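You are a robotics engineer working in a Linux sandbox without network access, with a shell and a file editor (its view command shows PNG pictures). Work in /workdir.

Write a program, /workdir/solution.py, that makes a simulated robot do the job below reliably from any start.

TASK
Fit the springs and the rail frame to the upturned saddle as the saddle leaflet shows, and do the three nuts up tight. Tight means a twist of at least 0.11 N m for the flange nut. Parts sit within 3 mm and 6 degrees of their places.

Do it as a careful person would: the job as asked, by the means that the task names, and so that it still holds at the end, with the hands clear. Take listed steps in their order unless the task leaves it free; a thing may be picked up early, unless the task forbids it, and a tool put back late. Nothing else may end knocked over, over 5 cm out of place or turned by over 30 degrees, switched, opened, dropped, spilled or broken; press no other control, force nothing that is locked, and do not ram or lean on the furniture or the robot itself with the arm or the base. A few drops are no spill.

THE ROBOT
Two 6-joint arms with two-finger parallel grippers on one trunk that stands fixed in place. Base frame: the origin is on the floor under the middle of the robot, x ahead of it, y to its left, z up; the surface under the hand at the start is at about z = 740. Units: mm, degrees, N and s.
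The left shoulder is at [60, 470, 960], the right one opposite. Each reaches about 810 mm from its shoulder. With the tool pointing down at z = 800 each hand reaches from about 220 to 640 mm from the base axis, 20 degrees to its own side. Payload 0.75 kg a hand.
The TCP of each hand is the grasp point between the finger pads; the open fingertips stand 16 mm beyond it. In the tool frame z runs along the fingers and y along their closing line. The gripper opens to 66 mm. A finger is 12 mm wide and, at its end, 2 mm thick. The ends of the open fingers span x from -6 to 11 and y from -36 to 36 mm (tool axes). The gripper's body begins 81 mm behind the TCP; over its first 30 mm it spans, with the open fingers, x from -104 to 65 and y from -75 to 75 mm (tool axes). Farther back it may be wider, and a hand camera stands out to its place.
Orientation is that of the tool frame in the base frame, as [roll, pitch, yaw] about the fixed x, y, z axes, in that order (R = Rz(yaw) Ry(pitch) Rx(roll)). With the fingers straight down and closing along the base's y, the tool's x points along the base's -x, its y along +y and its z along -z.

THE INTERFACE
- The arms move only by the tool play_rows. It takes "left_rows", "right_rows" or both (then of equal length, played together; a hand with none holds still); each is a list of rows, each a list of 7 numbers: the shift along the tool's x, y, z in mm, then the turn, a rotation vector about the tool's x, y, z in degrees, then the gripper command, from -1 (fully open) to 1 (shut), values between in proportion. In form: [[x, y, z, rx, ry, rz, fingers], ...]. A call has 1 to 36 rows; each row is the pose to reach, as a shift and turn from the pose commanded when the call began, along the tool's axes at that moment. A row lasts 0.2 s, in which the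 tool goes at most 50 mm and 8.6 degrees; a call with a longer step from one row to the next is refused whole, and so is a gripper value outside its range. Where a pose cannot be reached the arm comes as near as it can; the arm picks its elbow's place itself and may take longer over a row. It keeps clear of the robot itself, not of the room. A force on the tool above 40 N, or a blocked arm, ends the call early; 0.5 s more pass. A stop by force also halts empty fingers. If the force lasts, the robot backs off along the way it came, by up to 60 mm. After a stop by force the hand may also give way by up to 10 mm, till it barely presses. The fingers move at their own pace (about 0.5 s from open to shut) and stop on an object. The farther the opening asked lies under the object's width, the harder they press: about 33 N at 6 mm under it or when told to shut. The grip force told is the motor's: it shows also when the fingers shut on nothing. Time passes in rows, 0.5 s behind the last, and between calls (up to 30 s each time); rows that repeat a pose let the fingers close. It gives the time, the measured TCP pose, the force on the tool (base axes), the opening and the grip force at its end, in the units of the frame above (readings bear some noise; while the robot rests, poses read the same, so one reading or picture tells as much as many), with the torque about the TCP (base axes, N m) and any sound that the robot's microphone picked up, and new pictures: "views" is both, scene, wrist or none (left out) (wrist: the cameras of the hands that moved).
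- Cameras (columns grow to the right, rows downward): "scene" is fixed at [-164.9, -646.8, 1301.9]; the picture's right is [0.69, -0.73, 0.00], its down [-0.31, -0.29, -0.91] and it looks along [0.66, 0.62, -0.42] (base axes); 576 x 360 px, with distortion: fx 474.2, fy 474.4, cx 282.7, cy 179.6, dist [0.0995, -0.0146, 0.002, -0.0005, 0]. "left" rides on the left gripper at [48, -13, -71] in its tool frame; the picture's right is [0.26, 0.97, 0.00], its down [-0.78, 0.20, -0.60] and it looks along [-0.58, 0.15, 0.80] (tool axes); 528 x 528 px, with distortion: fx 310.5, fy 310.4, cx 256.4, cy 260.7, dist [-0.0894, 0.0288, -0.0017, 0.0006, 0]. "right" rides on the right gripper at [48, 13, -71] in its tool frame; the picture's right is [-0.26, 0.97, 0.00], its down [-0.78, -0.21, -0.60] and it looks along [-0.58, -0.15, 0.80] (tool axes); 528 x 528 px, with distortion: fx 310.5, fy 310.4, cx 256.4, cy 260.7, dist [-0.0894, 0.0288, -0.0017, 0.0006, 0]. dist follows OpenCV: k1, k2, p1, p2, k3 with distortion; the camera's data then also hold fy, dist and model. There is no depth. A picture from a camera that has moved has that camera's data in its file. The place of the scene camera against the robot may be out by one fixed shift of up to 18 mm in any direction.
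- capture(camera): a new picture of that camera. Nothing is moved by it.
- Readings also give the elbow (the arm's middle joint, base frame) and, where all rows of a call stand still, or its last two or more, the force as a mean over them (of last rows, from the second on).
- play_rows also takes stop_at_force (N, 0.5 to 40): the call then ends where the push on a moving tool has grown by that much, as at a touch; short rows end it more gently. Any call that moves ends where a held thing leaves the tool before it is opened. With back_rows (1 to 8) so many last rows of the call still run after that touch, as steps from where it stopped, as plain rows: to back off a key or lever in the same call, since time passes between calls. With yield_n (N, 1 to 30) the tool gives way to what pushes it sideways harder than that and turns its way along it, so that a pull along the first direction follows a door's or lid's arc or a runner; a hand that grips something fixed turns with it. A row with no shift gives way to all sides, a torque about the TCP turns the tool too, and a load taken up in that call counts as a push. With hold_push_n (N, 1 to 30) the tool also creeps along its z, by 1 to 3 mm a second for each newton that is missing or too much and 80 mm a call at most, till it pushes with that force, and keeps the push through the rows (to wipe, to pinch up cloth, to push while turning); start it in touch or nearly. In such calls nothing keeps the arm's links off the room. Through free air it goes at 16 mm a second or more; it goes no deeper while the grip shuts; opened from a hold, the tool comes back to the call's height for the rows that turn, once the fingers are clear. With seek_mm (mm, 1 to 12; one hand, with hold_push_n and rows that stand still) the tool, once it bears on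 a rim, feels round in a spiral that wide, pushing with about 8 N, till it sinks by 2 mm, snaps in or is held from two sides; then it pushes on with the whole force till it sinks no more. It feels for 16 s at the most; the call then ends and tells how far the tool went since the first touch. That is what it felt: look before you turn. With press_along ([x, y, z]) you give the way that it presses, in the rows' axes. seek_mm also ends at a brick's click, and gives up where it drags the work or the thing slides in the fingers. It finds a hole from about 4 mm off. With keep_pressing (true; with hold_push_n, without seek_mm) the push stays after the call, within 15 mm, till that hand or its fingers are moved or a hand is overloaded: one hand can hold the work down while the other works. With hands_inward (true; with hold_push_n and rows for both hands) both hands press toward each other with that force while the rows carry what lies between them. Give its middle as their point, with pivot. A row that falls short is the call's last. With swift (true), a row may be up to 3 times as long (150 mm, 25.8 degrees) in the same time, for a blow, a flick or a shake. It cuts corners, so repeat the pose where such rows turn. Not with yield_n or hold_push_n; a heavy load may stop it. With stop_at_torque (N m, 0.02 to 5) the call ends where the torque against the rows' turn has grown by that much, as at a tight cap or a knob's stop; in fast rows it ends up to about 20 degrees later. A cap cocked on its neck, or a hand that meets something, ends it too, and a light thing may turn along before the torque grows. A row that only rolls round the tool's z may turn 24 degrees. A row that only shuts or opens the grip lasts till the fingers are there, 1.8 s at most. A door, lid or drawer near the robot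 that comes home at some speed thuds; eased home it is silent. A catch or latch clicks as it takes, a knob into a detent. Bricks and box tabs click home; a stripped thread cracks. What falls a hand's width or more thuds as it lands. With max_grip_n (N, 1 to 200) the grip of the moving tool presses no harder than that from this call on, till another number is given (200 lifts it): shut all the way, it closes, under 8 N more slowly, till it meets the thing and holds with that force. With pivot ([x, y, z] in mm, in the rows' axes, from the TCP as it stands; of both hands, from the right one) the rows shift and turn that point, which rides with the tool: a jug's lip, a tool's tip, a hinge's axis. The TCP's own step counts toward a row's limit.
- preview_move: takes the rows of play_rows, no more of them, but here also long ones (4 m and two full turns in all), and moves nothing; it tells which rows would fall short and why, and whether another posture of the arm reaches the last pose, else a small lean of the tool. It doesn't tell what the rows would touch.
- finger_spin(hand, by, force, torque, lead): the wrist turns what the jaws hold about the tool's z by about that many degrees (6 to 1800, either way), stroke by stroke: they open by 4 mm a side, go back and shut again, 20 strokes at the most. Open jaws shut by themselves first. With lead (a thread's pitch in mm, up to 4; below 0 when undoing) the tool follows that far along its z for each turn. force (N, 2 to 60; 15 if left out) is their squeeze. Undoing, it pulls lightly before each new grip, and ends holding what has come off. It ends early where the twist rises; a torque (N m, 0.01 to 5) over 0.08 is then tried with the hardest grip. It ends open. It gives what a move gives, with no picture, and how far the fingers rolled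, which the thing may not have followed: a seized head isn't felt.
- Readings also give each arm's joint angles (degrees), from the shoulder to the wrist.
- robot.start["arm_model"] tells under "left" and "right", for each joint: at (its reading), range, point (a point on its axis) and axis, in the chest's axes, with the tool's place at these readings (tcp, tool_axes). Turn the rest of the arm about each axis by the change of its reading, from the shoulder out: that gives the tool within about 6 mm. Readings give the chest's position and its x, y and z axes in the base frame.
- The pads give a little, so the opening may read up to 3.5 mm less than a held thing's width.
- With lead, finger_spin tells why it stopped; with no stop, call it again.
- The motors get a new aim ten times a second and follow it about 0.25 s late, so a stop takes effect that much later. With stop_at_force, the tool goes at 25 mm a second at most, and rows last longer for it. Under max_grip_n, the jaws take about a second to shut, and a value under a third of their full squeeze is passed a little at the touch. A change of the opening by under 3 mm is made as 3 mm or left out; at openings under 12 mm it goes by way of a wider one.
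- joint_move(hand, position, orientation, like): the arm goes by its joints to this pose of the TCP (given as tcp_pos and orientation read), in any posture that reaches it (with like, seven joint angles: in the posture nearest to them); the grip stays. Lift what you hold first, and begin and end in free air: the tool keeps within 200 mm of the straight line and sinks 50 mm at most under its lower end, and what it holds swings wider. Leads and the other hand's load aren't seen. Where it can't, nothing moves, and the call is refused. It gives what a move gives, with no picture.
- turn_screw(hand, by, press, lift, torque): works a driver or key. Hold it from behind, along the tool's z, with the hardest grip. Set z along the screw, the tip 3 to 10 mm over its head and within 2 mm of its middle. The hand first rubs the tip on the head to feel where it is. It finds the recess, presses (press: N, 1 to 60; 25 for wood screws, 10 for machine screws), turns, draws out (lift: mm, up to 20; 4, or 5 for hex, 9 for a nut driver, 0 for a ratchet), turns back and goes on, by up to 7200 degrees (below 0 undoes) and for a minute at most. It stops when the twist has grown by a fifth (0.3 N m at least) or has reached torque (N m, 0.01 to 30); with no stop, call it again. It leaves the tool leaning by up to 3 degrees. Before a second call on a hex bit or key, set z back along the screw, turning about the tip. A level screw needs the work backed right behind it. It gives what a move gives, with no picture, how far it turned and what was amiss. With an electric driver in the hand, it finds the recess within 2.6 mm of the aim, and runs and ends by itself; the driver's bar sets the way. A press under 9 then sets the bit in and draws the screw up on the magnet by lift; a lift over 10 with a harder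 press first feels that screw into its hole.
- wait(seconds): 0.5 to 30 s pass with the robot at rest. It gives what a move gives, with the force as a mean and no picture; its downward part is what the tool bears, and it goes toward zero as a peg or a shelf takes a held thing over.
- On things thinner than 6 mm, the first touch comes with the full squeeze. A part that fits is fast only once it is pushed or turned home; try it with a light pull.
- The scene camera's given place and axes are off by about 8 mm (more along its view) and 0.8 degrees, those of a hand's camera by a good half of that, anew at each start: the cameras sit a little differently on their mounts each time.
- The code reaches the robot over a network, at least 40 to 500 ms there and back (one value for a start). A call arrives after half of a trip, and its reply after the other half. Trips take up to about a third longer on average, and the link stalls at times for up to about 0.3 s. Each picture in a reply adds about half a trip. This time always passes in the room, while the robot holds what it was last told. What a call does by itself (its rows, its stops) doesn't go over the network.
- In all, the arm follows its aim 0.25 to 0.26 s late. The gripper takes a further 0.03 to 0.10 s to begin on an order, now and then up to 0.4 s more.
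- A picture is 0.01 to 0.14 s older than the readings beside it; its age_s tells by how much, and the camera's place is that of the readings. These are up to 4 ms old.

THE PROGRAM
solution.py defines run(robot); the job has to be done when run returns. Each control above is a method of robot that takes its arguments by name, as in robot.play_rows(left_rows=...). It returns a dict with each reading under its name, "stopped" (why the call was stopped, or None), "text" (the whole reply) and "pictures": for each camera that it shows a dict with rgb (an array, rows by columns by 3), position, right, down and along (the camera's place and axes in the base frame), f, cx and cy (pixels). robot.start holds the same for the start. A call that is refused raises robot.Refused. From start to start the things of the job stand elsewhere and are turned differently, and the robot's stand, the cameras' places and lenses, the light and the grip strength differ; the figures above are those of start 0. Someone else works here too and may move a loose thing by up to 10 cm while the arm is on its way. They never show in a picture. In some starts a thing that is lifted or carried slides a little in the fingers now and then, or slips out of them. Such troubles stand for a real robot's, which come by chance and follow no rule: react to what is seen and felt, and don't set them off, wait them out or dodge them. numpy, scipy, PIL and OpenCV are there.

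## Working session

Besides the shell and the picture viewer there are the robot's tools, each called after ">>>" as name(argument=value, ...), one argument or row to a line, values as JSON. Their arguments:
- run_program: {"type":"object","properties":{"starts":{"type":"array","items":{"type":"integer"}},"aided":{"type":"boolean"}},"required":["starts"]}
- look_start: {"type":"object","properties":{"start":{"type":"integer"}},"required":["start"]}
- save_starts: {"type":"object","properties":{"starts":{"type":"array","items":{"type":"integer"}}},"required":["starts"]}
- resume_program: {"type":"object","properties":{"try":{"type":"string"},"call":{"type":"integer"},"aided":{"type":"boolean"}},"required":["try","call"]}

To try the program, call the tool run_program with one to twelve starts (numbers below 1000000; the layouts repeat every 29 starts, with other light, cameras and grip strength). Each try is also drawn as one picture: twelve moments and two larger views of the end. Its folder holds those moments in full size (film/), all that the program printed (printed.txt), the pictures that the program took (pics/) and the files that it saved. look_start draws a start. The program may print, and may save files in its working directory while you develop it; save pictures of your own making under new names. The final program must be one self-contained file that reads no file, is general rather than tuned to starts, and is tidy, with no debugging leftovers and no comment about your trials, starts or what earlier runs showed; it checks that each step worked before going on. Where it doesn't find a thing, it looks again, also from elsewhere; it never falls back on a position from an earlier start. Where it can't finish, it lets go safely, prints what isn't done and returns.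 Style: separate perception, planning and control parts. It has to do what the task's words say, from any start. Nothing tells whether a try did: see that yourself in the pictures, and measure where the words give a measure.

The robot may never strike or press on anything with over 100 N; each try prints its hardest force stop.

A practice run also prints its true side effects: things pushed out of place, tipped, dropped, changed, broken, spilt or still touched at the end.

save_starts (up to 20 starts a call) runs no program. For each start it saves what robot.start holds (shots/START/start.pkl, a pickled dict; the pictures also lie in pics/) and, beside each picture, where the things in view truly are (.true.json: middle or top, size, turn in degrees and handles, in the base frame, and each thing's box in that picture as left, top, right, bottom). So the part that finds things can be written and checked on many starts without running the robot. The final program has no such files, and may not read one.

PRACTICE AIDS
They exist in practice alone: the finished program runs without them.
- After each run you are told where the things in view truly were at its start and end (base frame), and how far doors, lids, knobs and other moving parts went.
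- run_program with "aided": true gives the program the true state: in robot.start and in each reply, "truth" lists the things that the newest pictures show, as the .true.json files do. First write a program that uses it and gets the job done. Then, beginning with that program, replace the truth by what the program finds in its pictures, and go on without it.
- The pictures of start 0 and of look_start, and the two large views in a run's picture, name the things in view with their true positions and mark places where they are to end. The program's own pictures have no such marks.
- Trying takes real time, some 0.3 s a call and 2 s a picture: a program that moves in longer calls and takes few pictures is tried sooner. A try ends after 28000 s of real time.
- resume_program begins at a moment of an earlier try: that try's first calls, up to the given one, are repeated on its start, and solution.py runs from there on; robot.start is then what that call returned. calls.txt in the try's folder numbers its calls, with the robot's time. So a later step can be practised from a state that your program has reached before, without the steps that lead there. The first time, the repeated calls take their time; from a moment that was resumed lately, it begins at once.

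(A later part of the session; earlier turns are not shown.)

```bash
cd /workdir; wc -l src/*.py; cat src/10_geometry.py src/20_solids.py src/30_picture.py
```

```text
   101 src/10_geometry.py
   217 src/20_solids.py
   244 src/30_picture.py
   256 src/40_kit.py
   132 src/50_kinematics.py
   230 src/60_scene.py
   340 src/70_planning.py
   243 src/80_arm.py
   157 src/85_handling.py
   130 src/87_nuts.py
   183 src/90_job.py
  2233 total
import copy
import itertools
from functools import cached_property

import cv2
import numpy as np
from scipy.interpolate import CubicSpline
from scipy.linalg import block_diag
from scipy.spatial import ConvexHull
from scipy.spatial.transform import Rotation


# ======================================================================================
# Geometry (mm and degrees; a pose is a 4 x 4 matrix)
# ======================================================================================

X_AXIS, Y_AXIS, Z_AXIS = np.eye(3)


def unit(v):
    v = np.asarray(v, float)
    return v / np.maximum(np.linalg.norm(v, axis=-1, keepdims=True), 1e-9)


def length(v):
    return float(np.linalg.norm(v))


def turn(rotvec):
    return cv2.Rodrigues(np.radians(np.asarray(rotvec, float)))[0]


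def rotvec_of(matrix):
    return Rotation.from_matrix(matrix[:3, :3]).as_rotvec(degrees=True)


def pose(place=(0, 0, 0), rotation=None):
    matrix = np.eye(4)
    matrix[:3, 3] = place
    if rotation is not None:
        matrix[:3, :3] = rotation
    return matrix


def flat_pose(x, y, z, yaw=0.0):
    return pose((x, y, z), turn(yaw * Z_AXIS))


def inverse(matrix):
    return pose(-matrix[:3, :3].T @ matrix[:3, 3], matrix[:3, :3].T)


def carry(matrix, points):
    return np.asarray(points, float) @ matrix[:3, :3].T + matrix[:3, 3]


def nudged(matrix, twist):
    """The pose shifted by twist[:3] and turned about its own origin by twist[3:]."""
    return pose(matrix[:3, 3] + twist[:3], turn(twist[3:]) @ matrix[:3, :3])


def twist_between(start, end):
    return np.r_[end[:3, 3] - start[:3, 3], rotvec_of(end[:3, :3] @ start[:3, :3].T)]


def shifted(matrix, shift):
    return pose(matrix[:3, 3] + shift, matrix[:3, :3])


def turned_about(matrix, point, rotvec):
    rotation = turn(rotvec)
    return pose(point + rotation @ (matrix[:3, 3] - point), rotation @ matrix[:3, :3])


def angle_between(a, b):
    return float(np.degrees(np.arctan2(length(np.cross(a, b)), np.dot(a, b))))


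def swing(a, b):
    """The shortest rotation vector that takes direction a to direction b."""
    return unit(np.cross(a, b)) * angle_between(a, b)


def bearing(v):
    return float(np.degrees(np.arctan2(v[1], v[0])))


def wrapped(angle, period=360.0):
    return (angle + period / 2) % period - period / 2


def circle(count):
    angles = (np.arange(count) + 0.5) * 2 * np.pi / count
    return np.c_[np.cos(angles), np.sin(angles), np.zeros(count)]


def along(start, end, step):
    count = max(1, int(round(length(np.subtract(end, start)) / step)))
    return start + (np.arange(count)[:, None] + 0.5) / count * np.subtract(end, start)


# ======================================================================================
# Solids: each gives its outline as seen from an eye, and where rays strike it
# ======================================================================================

DARK, LIGHT, IRON, STEEL, BRASS, COIL = range(6)    # how a solid stands out from what is behind it
WIRE, HOLE, CREASE = range(6, 9)                    # marks on a body: a bright line, a dark spot, any edge


def grazing(points, tangents, outward, eye, rounding):
    """Outline points of a rounded edge, with the normals of their planes through the eye."""
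    normals = unit(np.cross(tangents, points - eye))
    normals *= np.where(np.sum(normals * outward, 1) < 0, -1.0, 1.0)[:, None]
    return points + rounding * normals, normals


def wall_outline(base, outward, low, high, eye, rounding):
    """The outline of an upright wall: its far edge where it faces the eye, else its near one."""
    near, far = (high, low) if eye[2] > (low + high) / 2 else (low, high)
    facing = np.sum((eye - base) * outward, 1) > 0
    points = base - rounding * outward
    heights = np.where(facing, far, near)
    points[:, 2] = heights + rounding * np.sign((low + high) / 2 - heights)
    return (*grazing(points, np.cross(Z_AXIS, outward), outward, eye, rounding), facing)


def slab_span(eye, rays, low, high):
    rise = np.where(np.abs(rays[:, 2]) < 1e-6, 1e-6, rays[:, 2])
    a, b = (low - eye[2]) / rise, (high - eye[2]) / rise
    return np.maximum(np.minimum(a, b), 0.0), np.maximum(a, b)


class Rod:
    def __init__(self, start, end, radius, look, step=2.5):
        self.start, self.end = np.array(start, float), np.array(end, float)
        self.radius, self.look = radius, look
        self.axis, self.span = unit(self.end - self.start), length(self.end - self.start)
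        self.line = along(self.start, self.end, step)

    def outline(self, eye):
        side = unit(np.cross(self.axis, self.line - eye))
        normals = np.r_[side, -side]
        return np.r_[self.line, self.line] + self.radius * normals, normals

    def strike(self, eye, rays):
        offset, slant = self.start - eye, rays @ self.axis
        place = (slant * (rays @ offset) - offset @ self.axis) / np.maximum(1 - slant ** 2, 1e-6)
        nearest = offset + np.clip(place, 0, self.span)[:, None] * self.axis
        depth = np.sum(nearest * rays, 1)
        gap = np.sum(nearest ** 2, 1) - depth ** 2
        return np.where((gap < self.radius ** 2) & (depth > 0), depth, np.inf)

    def surface(self):
        return self.line, np.full(len(self.line), self.radius)


class Disc:
    """An upright cylinder, with or without a bore. edges: which of its edges show well."""

    def __init__(self, x, y, radius, low, high, look, bore=0.0, rounding=0.0, edges=("rim",), step=2.0):
        self.centre, self.radius, self.low, self.high = np.array([x, y, 0.0]), radius, low, high
        self.look, self.bore, self.rounding, self.edges = look, bore, rounding, edges
        self.ring = circle(max(10, int(round(2 * np.pi * radius / step))))
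        self.flank = Rod((x, y, low), (x, y, high), radius, look)

    def outline(self, eye):
        pieces = [(np.zeros((0, 3)), np.zeros((0, 3)))]
        if "rim" in self.edges or "top" in self.edges:
            points, normals, facing = wall_outline(self.centre + self.radius * self.ring, self.ring,
                                                   self.low, self.high, eye, self.rounding)
            keep = np.ones_like(facing) if "rim" in self.edges else ~facing
            pieces.append((points[keep], normals[keep]))
        if "flank" in self.edges and length((eye - self.centre)[:2]) > 2 * self.radius:
            pieces.append(self.flank.outline(eye))
        if "bore" in self.edges:
            ring = circle(16)
            pieces.append(wall_outline(self.centre + self.bore * ring, -ring, self.low, self.high, eye, 0)[:2])
        return tuple(np.concatenate(column) for column in zip(*pieces))

    def strike(self, eye, rays):
        enter, leave = slab_span(eye, rays, self.low, self.high)
        offset, flat = (eye - self.centre)[:2], rays[:, :2]
        speed, lead = np.maximum(np.sum(flat ** 2, 1), 1e-9), flat @ offset

        def radius2(depth):
            return offset @ offset + 2 * lead * depth + speed * depth ** 2

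        nearest = np.clip(-lead / speed, enter, np.maximum(leave, enter))
        struck = (leave > enter) & (radius2(nearest) < self.radius ** 2)
        struck &= np.maximum(radius2(enter), radius2(leave)) > self.bore ** 2
        side = (-lead - np.sqrt(np.maximum(lead ** 2 - speed * (offset @ offset - self.radius ** 2), 0))) / speed
        return np.where(struck, np.maximum(enter, side), np.inf)

    def surface(self):
        levels = np.linspace(self.low, self.high, 2 + int((self.high - self.low) / 6))
        rings = [self.centre + self.radius * self.ring[::2] + z * Z_AXIS for z in levels]
        rings.append(self.centre + self.radius / 2 * self.ring[::3] + self.high * Z_AXIS)
        points = np.concatenate(rings)
        return points, np.zeros(len(points))


class Ring:
    """A round mark on whichever of a body's level faces is turned to the eye. side: 1 its near part, -1 its far part."""

    def __init__(self, x, y, radius, low, high, look, side=0, step=2.0):
        self.centre, self.radius, self.low, self.high = np.array([x, y, 0.0]), radius, low, high
        self.look, self.side = look, side
        self.ring = circle(max(12, int(round(2 * np.pi * radius / step))))

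    def outline(self, eye):
        points = self.centre + self.radius * self.ring + (self.high if eye[2] > self.low else self.low) * Z_AXIS
        keep = self.side * np.sum(unit(eye - points) * self.ring, 1) >= 0.05 * abs(self.side)
        return grazing(points[keep], np.cross(Z_AXIS, self.ring[keep]), self.ring[keep], eye, 0)

    def strike(self, eye, rays):
        return np.full(len(rays), np.inf)

    def surface(self):
        return np.zeros((0, 3)), np.zeros(0)


class Prism:
    """An upright prism over a polygon that is given anticlockwise."""

    def __init__(self, corners, low, high, look, rounding=0.0, edges=("rim",), step=2.5):
        self.corners = np.c_[np.array(corners, float), np.zeros(len(corners))]
        self.low, self.high, self.look, self.rounding, self.edges = low, high, look, rounding, edges
        self.sides = np.roll(self.corners, -1, 0) - self.corners
        lines = [along(a, a + side, step) for a, side in zip(self.corners, self.sides)]
        self.base = np.concatenate(lines)
        self.outward = np.repeat(unit(np.cross(self.sides, Z_AXIS)), [len(line) for line in lines], 0)

    def outline(self, eye):
        points, normals, facing = wall_outline(self.base, self.outward, self.low, self.high, eye, self.rounding)
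        keep = np.full(len(points), "rim" in self.edges) | (~facing & ("top" in self.edges))
        return points[keep], normals[keep]

    def covers(self, points):
        above = self.corners[:, 1] > points[:, 1:2]
        run = self.sides[:, 0] / np.where(np.abs(self.sides[:, 1]) < 1e-9, 1e-9, self.sides[:, 1])
        crossing = self.corners[:, 0] + (points[:, 1:2] - self.corners[:, 1]) * run > points[:, :1]
        return np.sum((above != np.roll(above, -1, 1)) & crossing, 1) % 2 == 1

    def strike(self, eye, rays):
        enter, leave = slab_span(eye, rays, self.low, self.high)
        struck = np.full(len(rays), np.inf)
        for share in (1.0, 0.5, 0.0):
            depth = enter + share * (leave - enter)
            struck = np.where((leave > enter) & self.covers(eye + depth[:, None] * rays), depth, struck)
        return struck

    def surface(self):
        points = np.r_[self.base + self.low * Z_AXIS, self.base + self.high * Z_AXIS]
        return points, np.zeros(len(points))


class Skirt:
    """The saddle's wall, whose top is a round bead along a closed curve."""

    look = DARK

    def __init__(self, half_curve, height, radius, count=200):
        half = np.array(half_curve, float)
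        knots = np.r_[half, half[-2::-1] * (-1, 1)]
        steps = np.r_[0, np.cumsum(np.linalg.norm(np.diff(knots, axis=0), axis=1))]
        spline = CubicSpline(steps, knots, bc_type="periodic")
        places = np.arange(count) * steps[-1] / count
        self.line = np.c_[spline(places), np.full(count, height)]
        self.tangents = unit(np.c_[spline(places, 1), np.zeros(count)])
        self.outward = np.cross(self.tangents, Z_AXIS)
        self.height, self.radius = height, radius
        self.outer = Prism((self.line + radius * self.outward)[::4, :2], 0, height, DARK)
        self.inner = Prism((self.line - radius * self.outward)[::4, :2], 0, height, DARK)

    def outline(self, eye):
        sight = unit(self.line - eye)
        lean = np.sum(sight * self.outward, 1)
        side = np.sign(lean)[:, None] * self.outward
        points, normals = grazing(self.line, self.tangents, side, eye, self.radius)
        keep = (lean > 0.2) | (lean < -0.08)
        return points[keep], normals[keep]

    def strike(self, eye, rays):
        enter, leave = slab_span(eye, rays, 0.0, self.height)
        top, foot = eye + enter[:, None] * rays, eye + leave[:, None] * rays
        floor = top + (foot - top) * 0.3
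        inside = self.inner.covers(top) & self.inner.covers(floor)
        struck = (self.outer.covers(top) | self.outer.covers(floor) | self.outer.covers(foot)) & ~inside
        return np.where(struck & (leave > enter), enter, np.inf)

    def surface(self):
        return self.line, np.full(len(self.line), self.radius)


class Hull:
    """The convex hull of some points; it only hides and obstructs."""

    def __init__(self, points):
        self.planes = np.unique(np.round(ConvexHull(points).equations, 6), axis=0)

    def hides(self, eye, rays, margin):
        height, rate = self.planes[:, :3] @ eye + self.planes[:, 3] - margin, rays @ self.planes[:, :3].T
        depth = -height / np.where(np.abs(rate) < 1e-9, 1e-9, rate)
        return np.where(rate < 0, depth, 0).max(1) < np.where(rate >= 0, depth, np.inf).min(1)

    def distance(self, points):
        return (self.planes[:, :3] @ points.T + self.planes[:, 3:]).max(0)


def box(x0, x1, y0, y1):
    return [(x0, y0), (x1, y0), (x1, y1), (x0, y1)]


def mirrored(half):
    """A polygon or point set from its half at x >= 0."""
    return list(half) + [(-x, y) for x, y in half[::-1] if x > 0]


class Body:
    """Solids that move as one. Its pose is None while its place is unknown."""

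    def __init__(self, solids, where=None):
        self.solids, self.pose = solids, where
        self.sharp = solids[0].look != COIL     # whether its outline is fine enough to steer by

    def outline(self, eye):
        local = carry(inverse(self.pose), eye)
        pieces = [solid.outline(local) for solid in self.solids]
        looks = np.repeat([solid.look for solid in self.solids], [len(points) for points, _ in pieces])
        points, normals = (np.concatenate(column) for column in zip(*pieces))
        return carry(self.pose, points), normals @ self.pose[:3, :3].T, looks

    def strikes(self, eye, rays):
        local, turned = carry(inverse(self.pose), eye), rays @ self.pose[:3, :3]
        return [(solid.look, solid.strike(local, turned)) for solid in self.solids]

    def surface(self):
        points, radii = (np.concatenate(column) for column in zip(*(solid.surface() for solid in self.solids)))
        return carry(self.pose, points), radii

    def at(self, where):
        return Body(self.solids, where)


# ======================================================================================
# Perception: pictures, their edges, and poses fitted to the edges
# ======================================================================================


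class Picture:
    """A hand camera's picture. Its pose (x right, y down, z along the view) is set from outside."""

    def __init__(self, data):
        self.size = np.array(np.shape(data["rgb"])[1::-1])
        self.focal = np.array([data["f"], data.get("fy", data["f"])], float)
        self.centre = np.array([data["cx"], data["cy"]], float)
        self.dist = np.array(data.get("dist", np.zeros(5)), float)
        self.pose = np.eye(4)
        self.free = np.ones(self.size[::-1], bool)      # where the fingers are not
        self.wood, self.evidence = 0.4, {}              # the warmth of the board in it; layers made from that
        red, green, blue = cv2.split(cv2.GaussianBlur(np.asarray(data["rgb"], np.float32), (0, 0), 0.6))
        self.bright, self.blue = (red + green) / 2 + 12, blue + 12

    @property
    def eye(self):
        return self.pose[:3, 3]

    @cached_property
    def warm(self):
        """High on brass, middling on wood and leather, low on iron and steel, in light and shade alike."""
        return np.log(self.bright / self.blue)

    def coil_layers(self, width):
        """With gaps of that many pixels closed: the warmth, and the depth of the fine pattern."""
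        brush = cv2.getStructuringElement(cv2.MORPH_ELLIPSE, (int(width) | 1,) * 2)
        level = np.log(self.bright + 12)
        pattern = cv2.morphologyEx(level, cv2.MORPH_CLOSE, brush) - cv2.morphologyEx(level, cv2.MORPH_OPEN, brush)
        return cv2.morphologyEx(self.warm, cv2.MORPH_OPEN, brush), pattern

    def project(self, points):
        """Pixels of points; points that are not well ahead of the lens land far outside."""
        local = (np.asarray(points, float) - self.eye) @ self.pose[:3, :3]
        depth = np.maximum(local[..., 2], 1e-3)
        x, y = local[..., 0] / depth, local[..., 1] / depth
        r2 = x * x + y * y
        ahead = r2 < 2.6
        x, y, r2 = np.where(ahead, x, 0), np.where(ahead, y, 0), np.where(ahead, r2, 0)
        k1, k2, p1, p2, k3 = self.dist
        gain = 1 + r2 * (k1 + r2 * (k2 + r2 * k3))
        bent = np.stack([x * gain + 2 * p1 * x * y + p2 * (r2 + 2 * x * x),
                         y * gain + 2 * p2 * x * y + p1 * (r2 + 2 * y * y)], -1)
        return np.where(ahead[..., None], bent * self.focal + self.centre, -1e4)

    def rays(self, pixels):
        matrix = np.array([[self.focal[0], 0, self.centre[0]], [0, self.focal[1], self.centre[1]], [0, 0, 1]])
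        flat = cv2.undistortPointsIter(np.asarray(pixels, float).reshape(-1, 1, 2), matrix, self.dist,
                                       None, None, (cv2.TERM_CRITERIA_COUNT, 12, 0)).reshape(-1, 2)
        return unit(np.c_[flat, np.ones(len(flat))]) @ self.pose[:3, :3].T

    def framed(self, pixels, border=4):
        return np.all((pixels >= border) & (pixels < self.size - 1 - border), -1)

    def shows(self, pixels):
        column, row = np.moveaxis(np.clip(np.rint(pixels), 0, self.size - 1).astype(int), -1, 0)
        return self.framed(pixels) & self.free[row, column]

    @staticmethod
    def sample(layer, pixels):
        pixels = pixels.astype(np.float32)
        return cv2.remap(layer, pixels[..., 0], pixels[..., 1], cv2.INTER_LINEAR, borderMode=cv2.BORDER_REPLICATE)

    def edge_strength(self, pixels, looks, grain):
        """Along each row of pixels (half a grain apart, going outward): how much it looks like that edge."""
        def slope(layer, relative):
            values = self.sample(layer, pixels)
            return (values[:, 2:] - values[:, :-2]) / (cv2.blur(values, (21, 1))[:, 1:-1] + 8 if relative else 1)

        def soft(layer):
            return cv2.GaussianBlur(layer, (0, 0), 0.7 * grain)

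        rise = coil = wire = slope(self.bright, True)
        warming = rise - slope(self.blue, True)
        contrast = 0.3 * np.abs(rise)
        if np.any((looks == COIL) | (looks == WIRE)):
            warmth, pattern = self.coil_layers(np.clip(7 * grain, 7, 25))
            coil = 1.5 * slope(soft(warmth), False) - 0.4 * slope(soft(pattern), False)
            shine = np.log(self.sample(soft(self.blue), pixels) + 20)
            wire = 0.5 * (shine - cv2.blur(shine, (15, 1)))[:, 1:-1]
        return np.choose(looks[:, None], [rise, -rise, warming + 0.4 * rise + 0.5 * contrast,
                                          1.3 * warming + contrast * np.clip(1 + 40 * warming, 0, 1),
                                          -1.3 * warming + contrast * np.clip(1 - 40 * warming, 0, 1),
                                          coil, wire, rise, np.abs(rise)])


class Edges:
    """Outline points in one picture, each with the edges found across it."""

    CANDIDATES, FAINTEST, CLEAR = 3, 0.02, 0.07

    def __init__(self, picture, points, normals, looks, owners=None):
        self.picture, self.points, self.normals, self.looks, self.owners = picture, points, normals, looks, owners
        self.pixels = picture.project(points)
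        across = (picture.project(points + 0.05 * normals) - self.pixels) / 0.05
        scale, rough = np.maximum(np.linalg.norm(across, axis=1), 1e-3), (looks == COIL) | (looks == WIRE)
        self.grain = max(1.0, 0.9 * np.median(scale[rough])) if rough.any() else 1.0    # springs have no fine outline
        self.scale = scale / np.where(rough, self.grain, 1.0)
        self.across = across / self.scale[:, None]

    def search(self, reach):
        """The offsets of the strongest edges within reach (pixels), and the trust in each."""
        if not len(self.points):
            return np.zeros((2, 0, self.CANDIDATES))
        steps = np.arange(-2 * reach - 8, 2 * reach + 9) / 2
        strength = self.picture.edge_strength(self.pixels[:, None] + steps[:, None] * self.across[:, None],
                                              self.looks, self.grain)
        strength = cv2.GaussianBlur(strength, (5, 1), 1.0)[:, 6:-6]
        before, here, after = strength[:, :-2], strength[:, 1:-1], strength[:, 2:]
        peaks = np.where((here >= before) & (here > after) & (here > self.FAINTEST), here, 0)
        places = steps[8:-8] + 0.25 * (after - before) / np.maximum(2 * here - before - after, 1e-9)
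        best = np.argsort(-peaks, axis=1)[:, :self.CANDIDATES]
        strengths = np.take_along_axis(peaks, best, 1)
        trust = np.minimum(strengths / self.CLEAR, 1) * np.sqrt(strengths / np.maximum(strengths[:, :1], 1e-6))
        return np.where(strengths > 0, np.take_along_axis(places, best, 1), 1e3), trust

    def slopes(self, centre):
        """Pixels that the outline moves per mm of shift and per degree of turn about centre."""
        return self.scale[:, None] * np.c_[self.normals, np.radians(np.cross(self.points - centre, self.normals))]


def clear_edges(picture, bodies, others):
    """The bodies' outlines where they are in the picture, unhidden and not inside their own body."""
    outlines = [body.outline(picture.eye) for body in bodies]
    owners = np.repeat(np.arange(len(bodies)), [len(outline[0]) for outline in outlines])
    points, normals, looks = (np.concatenate(column) for column in zip(*outlines))
    keep = np.flatnonzero(picture.shows(picture.project(points)))
    depth = np.linalg.norm(points[keep] - picture.eye, axis=1)
    beside = points[keep] + normals[keep] * (0.7 + 2.0 * depth / picture.focal[0])[:, None]
    rays, clear = unit(beside - picture.eye), np.ones(len(keep), bool)
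    for index, body in enumerate(list(bodies) + list(others)):
        for look, struck in body.strikes(picture.eye, rays):
            alike = (looks[keep] == look) & (look != LIGHT) & ((owners[keep] == index) | (look == COIL))
            behind = (struck > depth - 0.5) | ((looks[keep] >= WIRE) & (owners[keep] == index))
            clear &= behind & ~(alike & np.isfinite(struck))
    keep = keep[clear]
    return Edges(picture, points[keep], normals[keep], looks[keep], owners[keep])


class Fit:
    """The poses near `starts` whose outlines lie best on edges.

    sight(*poses) gives pairs of Edges and their slopes; the columns of `spread` are one-sigma twists.
    share: the part of the outline that lies on an edge; count: its points; covariance: of the twists.
    """

    GUESSES, POINT_WEIGHT = 500, 0.7

    def __init__(self, sight, starts, spread):
        self.sight, self.starts, self.spread = sight, starts, spread
        self.steps, self.information = np.zeros(spread.shape[1]), np.eye(spread.shape[1])
        self.share, self.count = 0.0, 0
        reach = self._look(None)
        if reach > 5:
            self._search(reach)
            self._look(5)
        for tolerances in ((3.0, 2.0, 1.5), (1.2, 1.0, 1.0)):
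            if self.count:
                self.steps = self._descend(self.steps, tolerances)
                self._look(4)
        if self.count:
            self.steps = self._descend(self.steps, (1.0, 1.0))
            self.share = float(np.mean(self._match(self.steps[None], 1.5)[1]))
        self.pose = self.poses[0]
        self.covariance = spread @ np.linalg.inv(self.information) @ spread.T
        self.support = self.share * self.count

    @property
    def poses(self):
        return [nudged(start, twist) for start, twist in zip(self.starts, (self.spread @ self.steps).reshape(-1, 6))]

    def _look(self, reach):
        self.origin = self.steps
        views = self.sight(*self.poses)
        self.slopes = np.concatenate([slopes for _, slopes in views]) @ self.spread
        self.count = len(self.slopes)
        if not self.count:
            return 0
        reach = reach or int(np.clip(2.5 * np.percentile(np.linalg.norm(self.slopes, axis=1), 85) + 1, 4, 40))
        self.offsets, self.trust = np.concatenate([edges.search(reach) for edges, _ in views], 1)
        return reach

    def _match(self, steps, tolerance, every=1):
        misses = self.offsets[::every] - ((steps - self.origin) @ self.slopes[::every].T)[..., None]
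        weights = self.trust[::every] / (1 + (misses / tolerance) ** 2) ** 2
        best = np.argmax(weights, -1)[..., None]
        return np.take_along_axis(misses, best, -1)[..., 0], np.take_along_axis(weights, best, -1)[..., 0]

    def _descend(self, steps, tolerances):
        for tolerance in tolerances:
            misses, weights = (row[0] for row in self._match(steps[None], tolerance))
            weights = weights * self.POINT_WEIGHT / tolerance ** 2
            self.information = np.eye(len(steps)) + self.slopes.T @ (self.slopes * weights[:, None])
            steps = steps + np.linalg.solve(self.information, self.slopes.T @ (weights * misses) - steps)
        return steps

    def _search(self, reach):
        guesses = np.random.default_rng(0).normal(0, 1.15, (self.GUESSES, len(self.steps)))
        guesses[0] = 0
        wide = 1.5 + reach / 6
        scores = self._match(guesses, wide, 1 + self.count // 250)[1].sum(1)
        tolerances = np.geomspace(wide, 1.5, 7)
        ends = np.array([self._descend(guess, tolerances) for guess in guesses[np.argsort(-scores)[:8]]])
        self.steps = ends[np.argmax(self._match(ends, 2.0)[1].sum(1) - 0.5 * np.sum(ends ** 2, 1))]


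def fit_body(body, pictures, others, spread):
    def sight(where):
        views = [clear_edges(picture, [body.at(where)], others) for picture in pictures]
        return [(edges, edges.slopes(where[:3, 3])) for edges in views]

    return Fit(sight, [body.pose], spread)
```

```bash
cd /workdir; cat src/40_kit.py src/50_kinematics.py
```

```text
# ======================================================================================
# The kit. Places are in the board's frame: its origin is the middle of its top, y runs
# from the saddle's nose to its rear
# ======================================================================================

TABLE_Z, BOARD_THICKNESS = 740.0, 9.0
BOARD_HALF = np.array([150.0, 370.0])
TABLE_CORNER = np.array([-205.0, 430.0])
SADDLE_ON_BOARD = flat_pose(-25, 4, 0)
STUD_TIPS = np.array([(-60, 76, 112.2), (60, 76, 112.2), (0, -94.1, 82.0)])     # in the saddle's frame
PLATE_TOP = 23.2
PLATE = mirrored([(0, 67.9), (60.1, 49.9), (82, 55.8), (86.1, 82), (66, 104), (0, 113.9)])
RIM = [(0, -126.5), (11, -123.5), (18.2, -115), (21, -102), (22.4, -81), (25.2, -59), (31.2, -35.4), (43.1, -10),
       (57, 7.3), (78.4, 28.4), (92, 48), (97.2, 66.5), (94.1, 88), (80, 107.8), (59.6, 118.8), (34.3, 124.9),
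       (0, 127.3)]
FRAME_ON_POSTS = flat_pose(-40, -241, 35.5)
FRAME_EYES = np.array([(-60, 76, 0), (60, 76, 0), (0, -94.1, -26.6)])
TUBE = np.array([0, -7.1, 25.1])
FRAME_LYING = pose((0, 0, 14.5), turn(9.5 * X_AXIS))
NUT_FLATS, NUT_LEAD = 13.0, 1.25
NUT_SLIDES, NUT_SEATS = 7.3, 15.4       # how far below a stud's tip a nut meets the thread, and its seat


def saddle_body():
    solids = [Skirt(RIM, 28.1, 2.5), Prism(PLATE, 21.2, PLATE_TOP, IRON),
              Prism(box(-15, 15, -114.1, -72.2), 21.5, 22.7, IRON), Disc(0, -94.1, 7, 23, 30, STEEL, edges=())]
    solids += [Disc(x, y, 2.65, 24.2, 24.7, BRASS) for x, y in mirrored([(0, 103.8), (28, 99.8), (10, -110.1)])]
    solids += [Disc(x, y, 4, 30, z - 18, STEEL, edges=()) for x, y, z in STUD_TIPS]
    solids += [Disc(x, y, 4, z - 18, z, STEEL, rounding=0.8, edges=("top", "flank")) for x, y, z in STUD_TIPS]
    return Body(solids, SADDLE_ON_BOARD)


def board_body():
    x, y = BOARD_HALF
    solids = [Prism(box(-x, x, -y, y), -BOARD_THICKNESS, 0, LIGHT, edges=("top",), step=5)]
    solids += [Disc(x - 25, y + 5, 7.3, 0, 24.5, LIGHT, rounding=1.0, edges=("top",))
               for x, y in mirrored([(108.5, 57), (61.8, 130), (38.6, -59.3), (0, -139.8)])]
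    solids += [Disc(x, y, 8, 0, z, DARK, edges=("flank",)) for x, y, z in carry(FRAME_ON_POSTS, FRAME_EYES)]
    return Body(solids, np.eye(4))


def surroundings():
    """Points and radii of what is not drawn: the low seats of the parts, the leaflet and what lies beyond it."""
    def patch(xs, ys, z, radius):
        return [(x, y, z, radius) for x in xs for y in ys]

    seats = patch((-95, -20), (190, 330), 6, 11) + patch((56, 63, 70, 77, 84), (253, 317), 6, 4)
    seats += patch((75,), (-177, -239, -301), 6, 7)
    leaflet = [(176 + 0.53 * z, y, z - 9, 10) for z in range(0, 300, 12) for y in range(-490, -59, 14)]
    beyond = patch(range(200, 300, 14), range(-40, 410, 14), 45, 10) + patch(range(90, 300, 14), range(-560, -499, 14), 30, 10)
    return np.array(seats + leaflet + beyond, float)


def floor_height(points):
    on_board = np.all(np.abs(points[..., :2]) < BOARD_HALF + 1, -1)
    on_table = (points[..., 0] > TABLE_CORNER[0] - 8) & (points[..., 1] < TABLE_CORNER[1] + 8)
    return np.where(on_board, 0.0, np.where(on_table, -BOARD_THICKNESS, -200.0))


def frame_solids():
    bends = np.array([(56.5, 63.6, 1.2), (46.4, 47.3, 2.8), (21.1, 23.7, 2.7), (21.1, -36.4, 2.2),
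                      (9.6, -67.4, -23.8), (3.5, -87.7, -22.6)])
    solids = [Rod(a * (side, 1, 1), b * (side, 1, 1), 3.0, IRON) for side in (-1, 1) for a, b in zip(bends, bends[1:])]
    solids += [Disc(x, y, radius, z, z + 3, IRON, bore=5.5, rounding=0.5, edges=("rim", "bore"))
               for (x, y, z), radius in zip(FRAME_EYES, (11.1, 11.1, 13.1))]
    solids += [Prism(box(x, x + 10.5, -18.7, 4.1), -2, 12.4, STEEL, rounding=1.0) for x in (-24.2, 13.7)]
    return solids + [Disc(0, TUBE[1], 14.4, -4, TUBE[2], STEEL, bore=11.3, rounding=0.4, edges=("top",))]


def hexagon(flats):
    return circle(6)[:, :2] * flats / np.sqrt(3)


def ring_probes(radius, heights, count=10):
    return np.concatenate([circle(count) * radius + z * Z_AXIS for z in heights])


class Kind:
    """A sort of part. Its own frame has z up, as it is fitted.

    period: the yaw after which it looks the same (0: round); evidence: the picture layer that shows it;
    inside and outside: points where that layer should and should not show something.
    """

    def __init__(self, name, solids, period, evidence, inside, outside, least_score=0.45, least_share=0.5):
        self.name, self.solids, self.period = name, solids, period
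        self.least_score, self.least_share = least_score, least_share
        self.evidence, self.inside, self.outside = evidence, np.array(inside, float), np.array(outside, float)
        points, radii = Body(solids, np.eye(4)).surface()
        self.height = float(np.max(points[:, 2] + radii))
        self.radius = float(np.max(np.linalg.norm(points[:, :2], axis=1) + radii))


def cup_kind(name, spigot_up):
    flange, spigot = (0, 3) if spigot_up else (6, 0)
    solids = [Disc(0, 0, 21, flange, flange + 3, IRON, bore=4.5),
              Disc(0, 0, 12.8, spigot, spigot + 6, IRON, bore=4.5),
              Ring(0, 0, 21, flange, flange + 3, CREASE, side=1), Ring(0, 0, 4.5, 0, 9, HOLE, side=-1, step=1.0)]
    solids += [Ring(0, 0, 12.7, 0, 9, CREASE, side=1)] if spigot_up else []
    return Kind(name, solids, 0, "plain grey", np.r_[ring_probes(17, [4]), ring_probes(10, [6], 5)], ring_probes(27, [4]))


def spring_kind(name, radius, height):
    """Its outline is a little inside its true size, because the chrome mirrors the wood at its edges."""
    levels = np.linspace(4, height - 2, 4)
    solids = [Disc(0, 0, radius - 0.4, 1.7, height + 0.2, COIL, bore=radius - 4.5, rounding=2.0, edges=("rim", "flank")),
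              Ring(0, 0, radius - 2.5, 2, height - 2, WIRE)]
    kind = Kind(name, solids, 0, "coil", ring_probes(radius - 3, levels, 8), ring_probes(radius + 7, levels, 8), 0.25, 0.3)
    kind.radius, kind.height = radius, height
    return kind


def brace_kind():
    solids = [Disc(x, 0, 10.8, 0, 4, STEEL, bore=5.0, rounding=0.4, edges=("top",)) for x in (-60, 60)]
    solids.append(Prism(box(-53, 53, -8, 8), 0, 4, STEEL, rounding=0.4, edges=("top",)))
    line = np.linspace(-50, 50, 9)
    return Kind("cross brace", solids, 180, "plain grey",
                [(x, y, 4) for x in line for y in (-4, 4)] + [(x, y, 4) for x in (-61, 61) for y in (-8, 8)],
                [(x, y, 3) for x in line for y in (-14, 14)] + [(x, y, 3) for x in (-77, 77) for y in (-3, 0, 3)])


def frame_kind():
    solids = frame_solids()
    rails = np.concatenate([solid.line[2::5] for solid in solids if isinstance(solid, Rod)])
    eyes = np.concatenate([eye + circle(4) * 8.5 for eye in FRAME_EYES])
    beside = np.r_[rails + 10 * X_AXIS, rails - 10 * X_AXIS]
    beside = beside[np.linalg.norm(beside[:, None, :2] - np.r_[rails, [TUBE]][:, :2], axis=2).min(1) > 8]
    return Kind("rail frame", solids, 360, "grey", np.r_[rails, eyes, [(-19, -7, 12), (19, -7, 12)]], beside, 0.15)


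LOWER_CUP, UPPER_CUP = cup_kind("lower spring cup", True), cup_kind("upper spring cup", False)
LARGE_SPRING, NOSE_SPRING = spring_kind("large spring", 19.8, 60), spring_kind("nose spring", 11.8, 40)
FRAME, BRACE = frame_kind(), brace_kind()
NUT = Kind("flange nut", [Disc(0, 0, 9, 0, 2, BRASS, bore=4, step=1.0),
                          Prism(hexagon(NUT_FLATS), 2, 11, BRASS, rounding=0.3, step=1.0)],
           60, "brass", ring_probes(5, [3, 9], 6), ring_probes(15, [6]))


SEATS = {LOWER_CUP: [(-95, 190, 8), (-20, 190, 8)], UPPER_CUP: [(-95, 330, 4), (-20, 330, 4)], BRACE: [(70, 285, 9)],
         NUT: [(75, -177, 8), (75, -239, 8), (75, -301, 8)], FRAME: [tuple(FRAME_ON_POSTS[:3, 3])]}


class Part(Body):
    def __init__(self, kind, where):
        super().__init__(kind.solids, where)
        self.kind, self.place = kind, None      # place: its pose in the saddle's frame, once it is fitted

    @property
    def lying(self):
        return abs(self.pose[2, 2]) < 0.7

    def like_poses(self):
        """The poses that it may be taken to have: a spring is the same end for end."""
        flipped = self.pose @ pose((0, 0, self.kind.height), turn(180 * Y_AXIS))
        return [self.pose, flipped] if self.lying and not self.sharp else [self.pose]


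class Step:
    """A part and its place in the saddle's frame.

    gates: the heights over that place at which it has to pass over something, the highest first;
    drop: the height at which it is let go.
    """

    def __init__(self, kind, stud, z, collar=None, drop=0.0):
        x, y, tip = STUD_TIPS[stud]
        self.kind, self.drop = kind, drop
        self.place = pose({FRAME: (0, 0, z), BRACE: (0, y, z)}.get(kind, (x, y, z)))
        self.gates = [tip - z] + ([collar] if collar else [])
        self.name = kind.name if kind.period > 60 else f"{kind.name} on the {('near', 'far', 'nose')[stud]} stud"


def leaflet_steps():
    """The parts in the order in which the leaflet puts them on."""
    rear = (1, 0)
    return ([Step(LOWER_CUP, stud, PLATE_TOP, drop=4.8) for stud in rear]
            + [Step(LARGE_SPRING, stud, 26.3, collar=6.0) for stud in rear]
            + [Step(UPPER_CUP, stud, 80.2) for stud in rear]
            + [Step(NOSE_SPRING, 2, 22.7, collar=7.3), Step(FRAME, 0, 89.2), Step(BRACE, 0, 92.2)]
            + [Step(NUT, stud, STUD_TIPS[stud, 2] - NUT_SLIDES) for stud in (*rear, 2)])


# ======================================================================================
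# The hand, in the tool's frame
# ======================================================================================

FULL_OPENING = 66.0
FINGERTIP = np.array([4.7, 0.0, 15.7])      # midway between the ends of the two fingers
MOUNTS = {"left": pose((48.2, -12.8, -71), turn((-31.16, -23.98, 72.43))),
          "right": pose((48.2, 12.8, -71), turn((-25.68, -33.36, 100.79)))}
FINGER_CORNERS = [np.array(corners, float) for corners in (      # y counts from the finger's tip outward
    [(10.2, 0.2, 15.7), (-0.8, 0.1, 15.6), (10, 3, 15.7), (-0.8, 3, 15.6),
     (-26, 7, -53), (22, 5.5, -42), (20.5, 26, -40), (-24, 28, -53)],
    [(x, y, z) for y in (5.5, 23.5)
     for x, z in ((22, -40), (27.5, -44), (29.5, -49), (28, -55), (21, -59), (21, -70), (-26, -70), (-26, -53))])]
FINGER_HULLS = [Hull(corners) for corners in FINGER_CORNERS]
FINGER_RIDGES = np.array([[(9.1, 0.23, 15.72), (0.3, 0.13, 15.6)], [(-1.2, 0.24, 14.4), (-19.8, 5.39, -37.2)],
                          [(9.6, 3.75, 12.6), (16.4, 17.67, -20.5)]])


class Hand:
    """The gripper's body as convex pieces. Its camera stands to one side, `sign` along y."""

    BLOCKS = (((-26, 26), (-75, 75), (-79, -100)), ((-28, 20), (-23, 23), (-100, -140)),
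              ((-36, 36), (-36, 36), (-140, -220)), ((-105, -30), (-27, 27), (-90, -138)))

    def __init__(self, sign):
        camera = list(itertools.product((46, 65), (6, 23), (-69, -88))) + [(22, 9, -86), (22, 2, -86), (22, 5, -94)]
        self.pieces = [np.array(list(itertools.product(*spans)), float) for spans in self.BLOCKS]
        self.pieces.append(np.array(camera, float) * (1, sign, 1))
        self.hulls = [Hull(corners) for corners in self.pieces]
        self.corners = np.concatenate(self.pieces)


HANDS = {"left": Hand(-1), "right": Hand(1)}


def finger_frames(opening):
    """Maps from the tool's frame to each finger's."""
    return [(np.array([1, side, 1]), np.array([0, opening / 2, 0])) for side in (1, -1)]


def free_of_fingers(picture, mount, opening):
    """Where the picture is not covered by the fingers."""
    columns, rows = picture.size // 4
    grid = np.stack(np.meshgrid(np.arange(columns), np.arange(rows)), -1).reshape(-1, 2) * 4 + 1.5
    rays = picture.rays(grid) @ picture.pose[:3, :3] @ mount[:3, :3].T
    hidden = np.zeros(len(rays), bool)
    for mirror, shift in finger_frames(opening):
        for hull in FINGER_HULLS:
            hidden |= hull.hides(mount[:3, 3] * mirror - shift, rays * mirror, 0.6)
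    mask = cv2.resize(hidden.reshape(rows, columns).astype(np.uint8), tuple(picture.size), interpolation=cv2.INTER_NEAREST)
    return cv2.dilate(mask, np.ones((9, 9))) == 0


def fit_mount(side, views):
    """The camera's pose in the tool's frame, from pictures of the open fingers (with their openings)."""
    def sight(mount):
        pairs = []
        for picture, opening in views:
            picture = copy.copy(picture)
            picture.pose, outlines = mount, []
            for mirror, shift in finger_frames(opening):
                ridges = (FINGER_RIDGES + shift) * mirror
                for start, end in ridges:
                    line = along(start, end, 1.2)
                    outlines.append(grazing(line, unit(end - start), line - ridges.mean((0, 1)), picture.eye, 0))
            points, normals = (np.concatenate(column) for column in zip(*outlines))
            keep = picture.framed(picture.project(points))
            edges = Edges(picture, points[keep], normals[keep], np.full(keep.sum(), IRON))
            pairs.append((edges, -edges.slopes(picture.eye)))
        return pairs

    return Fit(sight, [MOUNTS[side]], np.diag([3, 3, 3, 0.3, 0.3, 0.3]))


# ======================================================================================
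# The arm as a linkage, and how far it truly is from where its motors read
# ======================================================================================


def spin(axis, angle):
    cos, sin = np.cos(np.radians(angle)), np.sin(np.radians(angle))
    a, b = (axis + 1) % 3, (axis + 2) % 3
    matrix = np.zeros(np.shape(angle) + (3, 3))
    matrix[..., axis, axis] = 1
    matrix[..., a, a], matrix[..., a, b], matrix[..., b, a], matrix[..., b, b] = cos, -sin, sin, cos
    return matrix


def read_pose(reply, side):
    angles = Rotation.from_euler("xyz", reply[side + "_orientation"], degrees=True)
    return pose(reply[side + "_tcp_pos"], angles.as_matrix())


class Linkage:
    """Joints: waist, shoulder, elbow, forearm roll, wrist pitch and tool roll; all zero is stretched out."""

    AXES, LISTED = (2, 1, 1, 0, 1, 0), [0, 1, 3, 4, 5, 6]
    TOOL = np.array([[0, 0, 1], [0, 1, 0], [-1, 0, 0]], float)

    def __init__(self, start, side):
        model = start["arm_model"][side]
        chest = pose(start["chest position"], np.array(start["chest axes"], float).T)
        points, tcp = carry(chest, model["point"])[self.LISTED], carry(chest, model["tcp"])
        self.shoulder = points[1]
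        upper, fore, hand = (length(a - b) for a, b in ((points[2], points[1]), (points[4], points[2]),
                                                        (tcp, points[4])))
        self.links = (0.0, upper, fore, 0.0, hand, 0.0)
        joints = self.solve(read_pose(start, side))
        axes = np.array(model["axis"], float)[self.LISTED] @ chest[:3, :3].T
        signs = np.sign(np.sum(axes * self.chain(joints)[2], 1))
        travel = np.array(model["range"], float)[self.LISTED] - np.array(model["at"])[self.LISTED, None]
        self.low, self.high = np.sort(joints[:, None] + signs[:, None] * travel, 1).T

    def chain(self, joints):
        """The tool's pose, and a point and the direction of each joint's axis."""
        rotation, place, points, axes = np.eye(3), self.shoulder, [], []
        for axis, angle, link in zip(self.AXES, joints, self.links):
            points.append(place)
            axes.append(rotation[:, axis])
            rotation = rotation @ spin(axis, angle)
            place = place + link * rotation[:, 0]
        return pose(place, rotation @ self.TOOL), np.array(points), np.array(axes)

    def tool(self, joints):
        return self.chain(joints)[0]

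    def solve(self, tools):
        """The joints for a pose or a stack of poses; beyond reach the elbow is straight."""
        _, upper, fore, _, hand, _ = self.links
        x, y, z = (tools[..., :3, 3] - hand * tools[..., :3, 2] - self.shoulder).T
        elbow = np.arccos(np.clip((x * x + y * y + z * z - upper ** 2 - fore ** 2) / (2 * upper * fore), -1, 1))
        lift = np.arctan2(z, np.hypot(x, y)) + np.arctan2(fore * np.sin(elbow), upper + fore * np.cos(elbow))
        waist, shoulder, elbow = np.degrees([np.arctan2(y, x), -lift, elbow])
        rest = spin(1, -shoulder - elbow) @ spin(2, -waist) @ tools[..., :3, :3] @ self.TOOL.T
        wrist = np.degrees([np.arctan2(rest[..., 1, 0], -rest[..., 2, 0]), np.arccos(np.clip(rest[..., 0, 0], -1, 1)),
                            np.arctan2(rest[..., 0, 1], rest[..., 0, 2])])
        return np.array([waist, shoulder, elbow, *wrist]).T


class ArmErrors:
    """A Kalman filter from motor readings to the camera's true pose on the board.

    Its states: each joint's fixed offset, each joint's wandering offset, a twist of the arm's base
    and a twist of the camera's mount.
    """

    OFFSET, WANDER, BASE, MOUNT = (slice(6 * k, 6 * k + 6) for k in range(4))
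    OFFSET_SIGMA = np.array([1.5, 1.0, 1.0, 3.0, 2.5, 3.0])
    WANDER_SIGMA = np.array([0.12, 0.15, 0.2, 0.3, 0.3, 0.3])
    BASE_SIGMA = np.array([15.0, 15.0, 3.0, 0.1, 0.1, 2.0])
    MOUNT_SIGMA = np.array([3.0, 3.0, 3.0, 0.4, 0.4, 0.4])
    PICTURE_SIGMA = np.array([0.05, 0.05, 0.05, 0.02, 0.02, 0.02])

    def __init__(self, linkage, mount, base):
        self.linkage, self.mount, self.base = linkage, mount, base
        self.offset, self.wander = np.zeros(6), np.zeros(6)
        self.covariance = np.diag(np.r_[self.OFFSET_SIGMA, self.WANDER_SIGMA, self.BASE_SIGMA, self.MOUNT_SIGMA] ** 2)

    def camera(self, joints):
        return self.base @ self.linkage.tool(joints + self.offset + self.wander) @ self.mount

    def joints_for(self, camera):
        return self.linkage.solve(inverse(self.base) @ camera @ inverse(self.mount)) - self.offset - self.wander

    def moved(self, change):
        """A move makes the wandering offsets less sure; what they were is kept for the short run."""
        way = length(change[:3]) + 0.3 * length(change[3:])
        kept = np.exp(-way / 60 - 0.02 - 0.04 * np.minimum(np.abs(change) / 0.3, 1))
        self.wander = self.wander * kept
        fade = np.ones(24)
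        fade[self.WANDER] = kept
        self.covariance *= np.outer(fade, fade)
        self.covariance[self.WANDER, self.WANDER] += np.diag((1 - kept ** 2) * self.WANDER_SIGMA ** 2)

    def doubting_base(self, shift, angle):
        """A copy that allows for a board that has been pushed."""
        errors = copy.copy(self)
        errors.covariance = self.covariance.copy()
        errors.covariance[self.BASE, self.BASE] += np.diag([shift, shift, 0, 0, 0, angle]) ** 2
        return errors

    def _slopes(self, joints):
        tool, points, axes = self.linkage.chain(joints + self.offset + self.wander)
        tool, points, axes = self.base @ tool, carry(self.base, points), axes @ self.base[:3, :3].T
        eye = carry(tool, self.mount[:3, 3])
        by_joint = np.c_[np.radians(np.cross(axes, eye - points)), axes].T
        by_base = np.eye(6)
        by_base[:3, 3:] = np.radians(np.cross(np.eye(3), eye)).T
        return np.c_[by_joint, by_joint, by_base, np.kron(np.eye(2), tool[:3, :3])]

    def spread(self, joints):
        slopes = self._slopes(joints)
        return np.linalg.cholesky(slopes @ self.covariance @ slopes.T + np.diag(self.PICTURE_SIGMA ** 2))

    def learn(self, joints, fit):
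        prior = (fit.spread @ fit.spread.T)[:6, :6]
        gain = self.covariance @ self._slopes(joints).T @ np.linalg.inv(prior)
        step = gain @ (fit.spread @ fit.steps)[:6]
        self.covariance = self.covariance - gain @ (prior - fit.covariance[:6, :6]) @ gain.T
        self.offset, self.wander = self.offset + step[self.OFFSET], self.wander + step[self.WANDER]
        self.base = nudged(np.eye(4), step[self.BASE]) @ self.base
        self.mount = nudged(self.mount, step[self.MOUNT])
        rest = twist_between(self.camera(joints), fit.pose)
        self.base = shifted(self.base, rest[:3])
```

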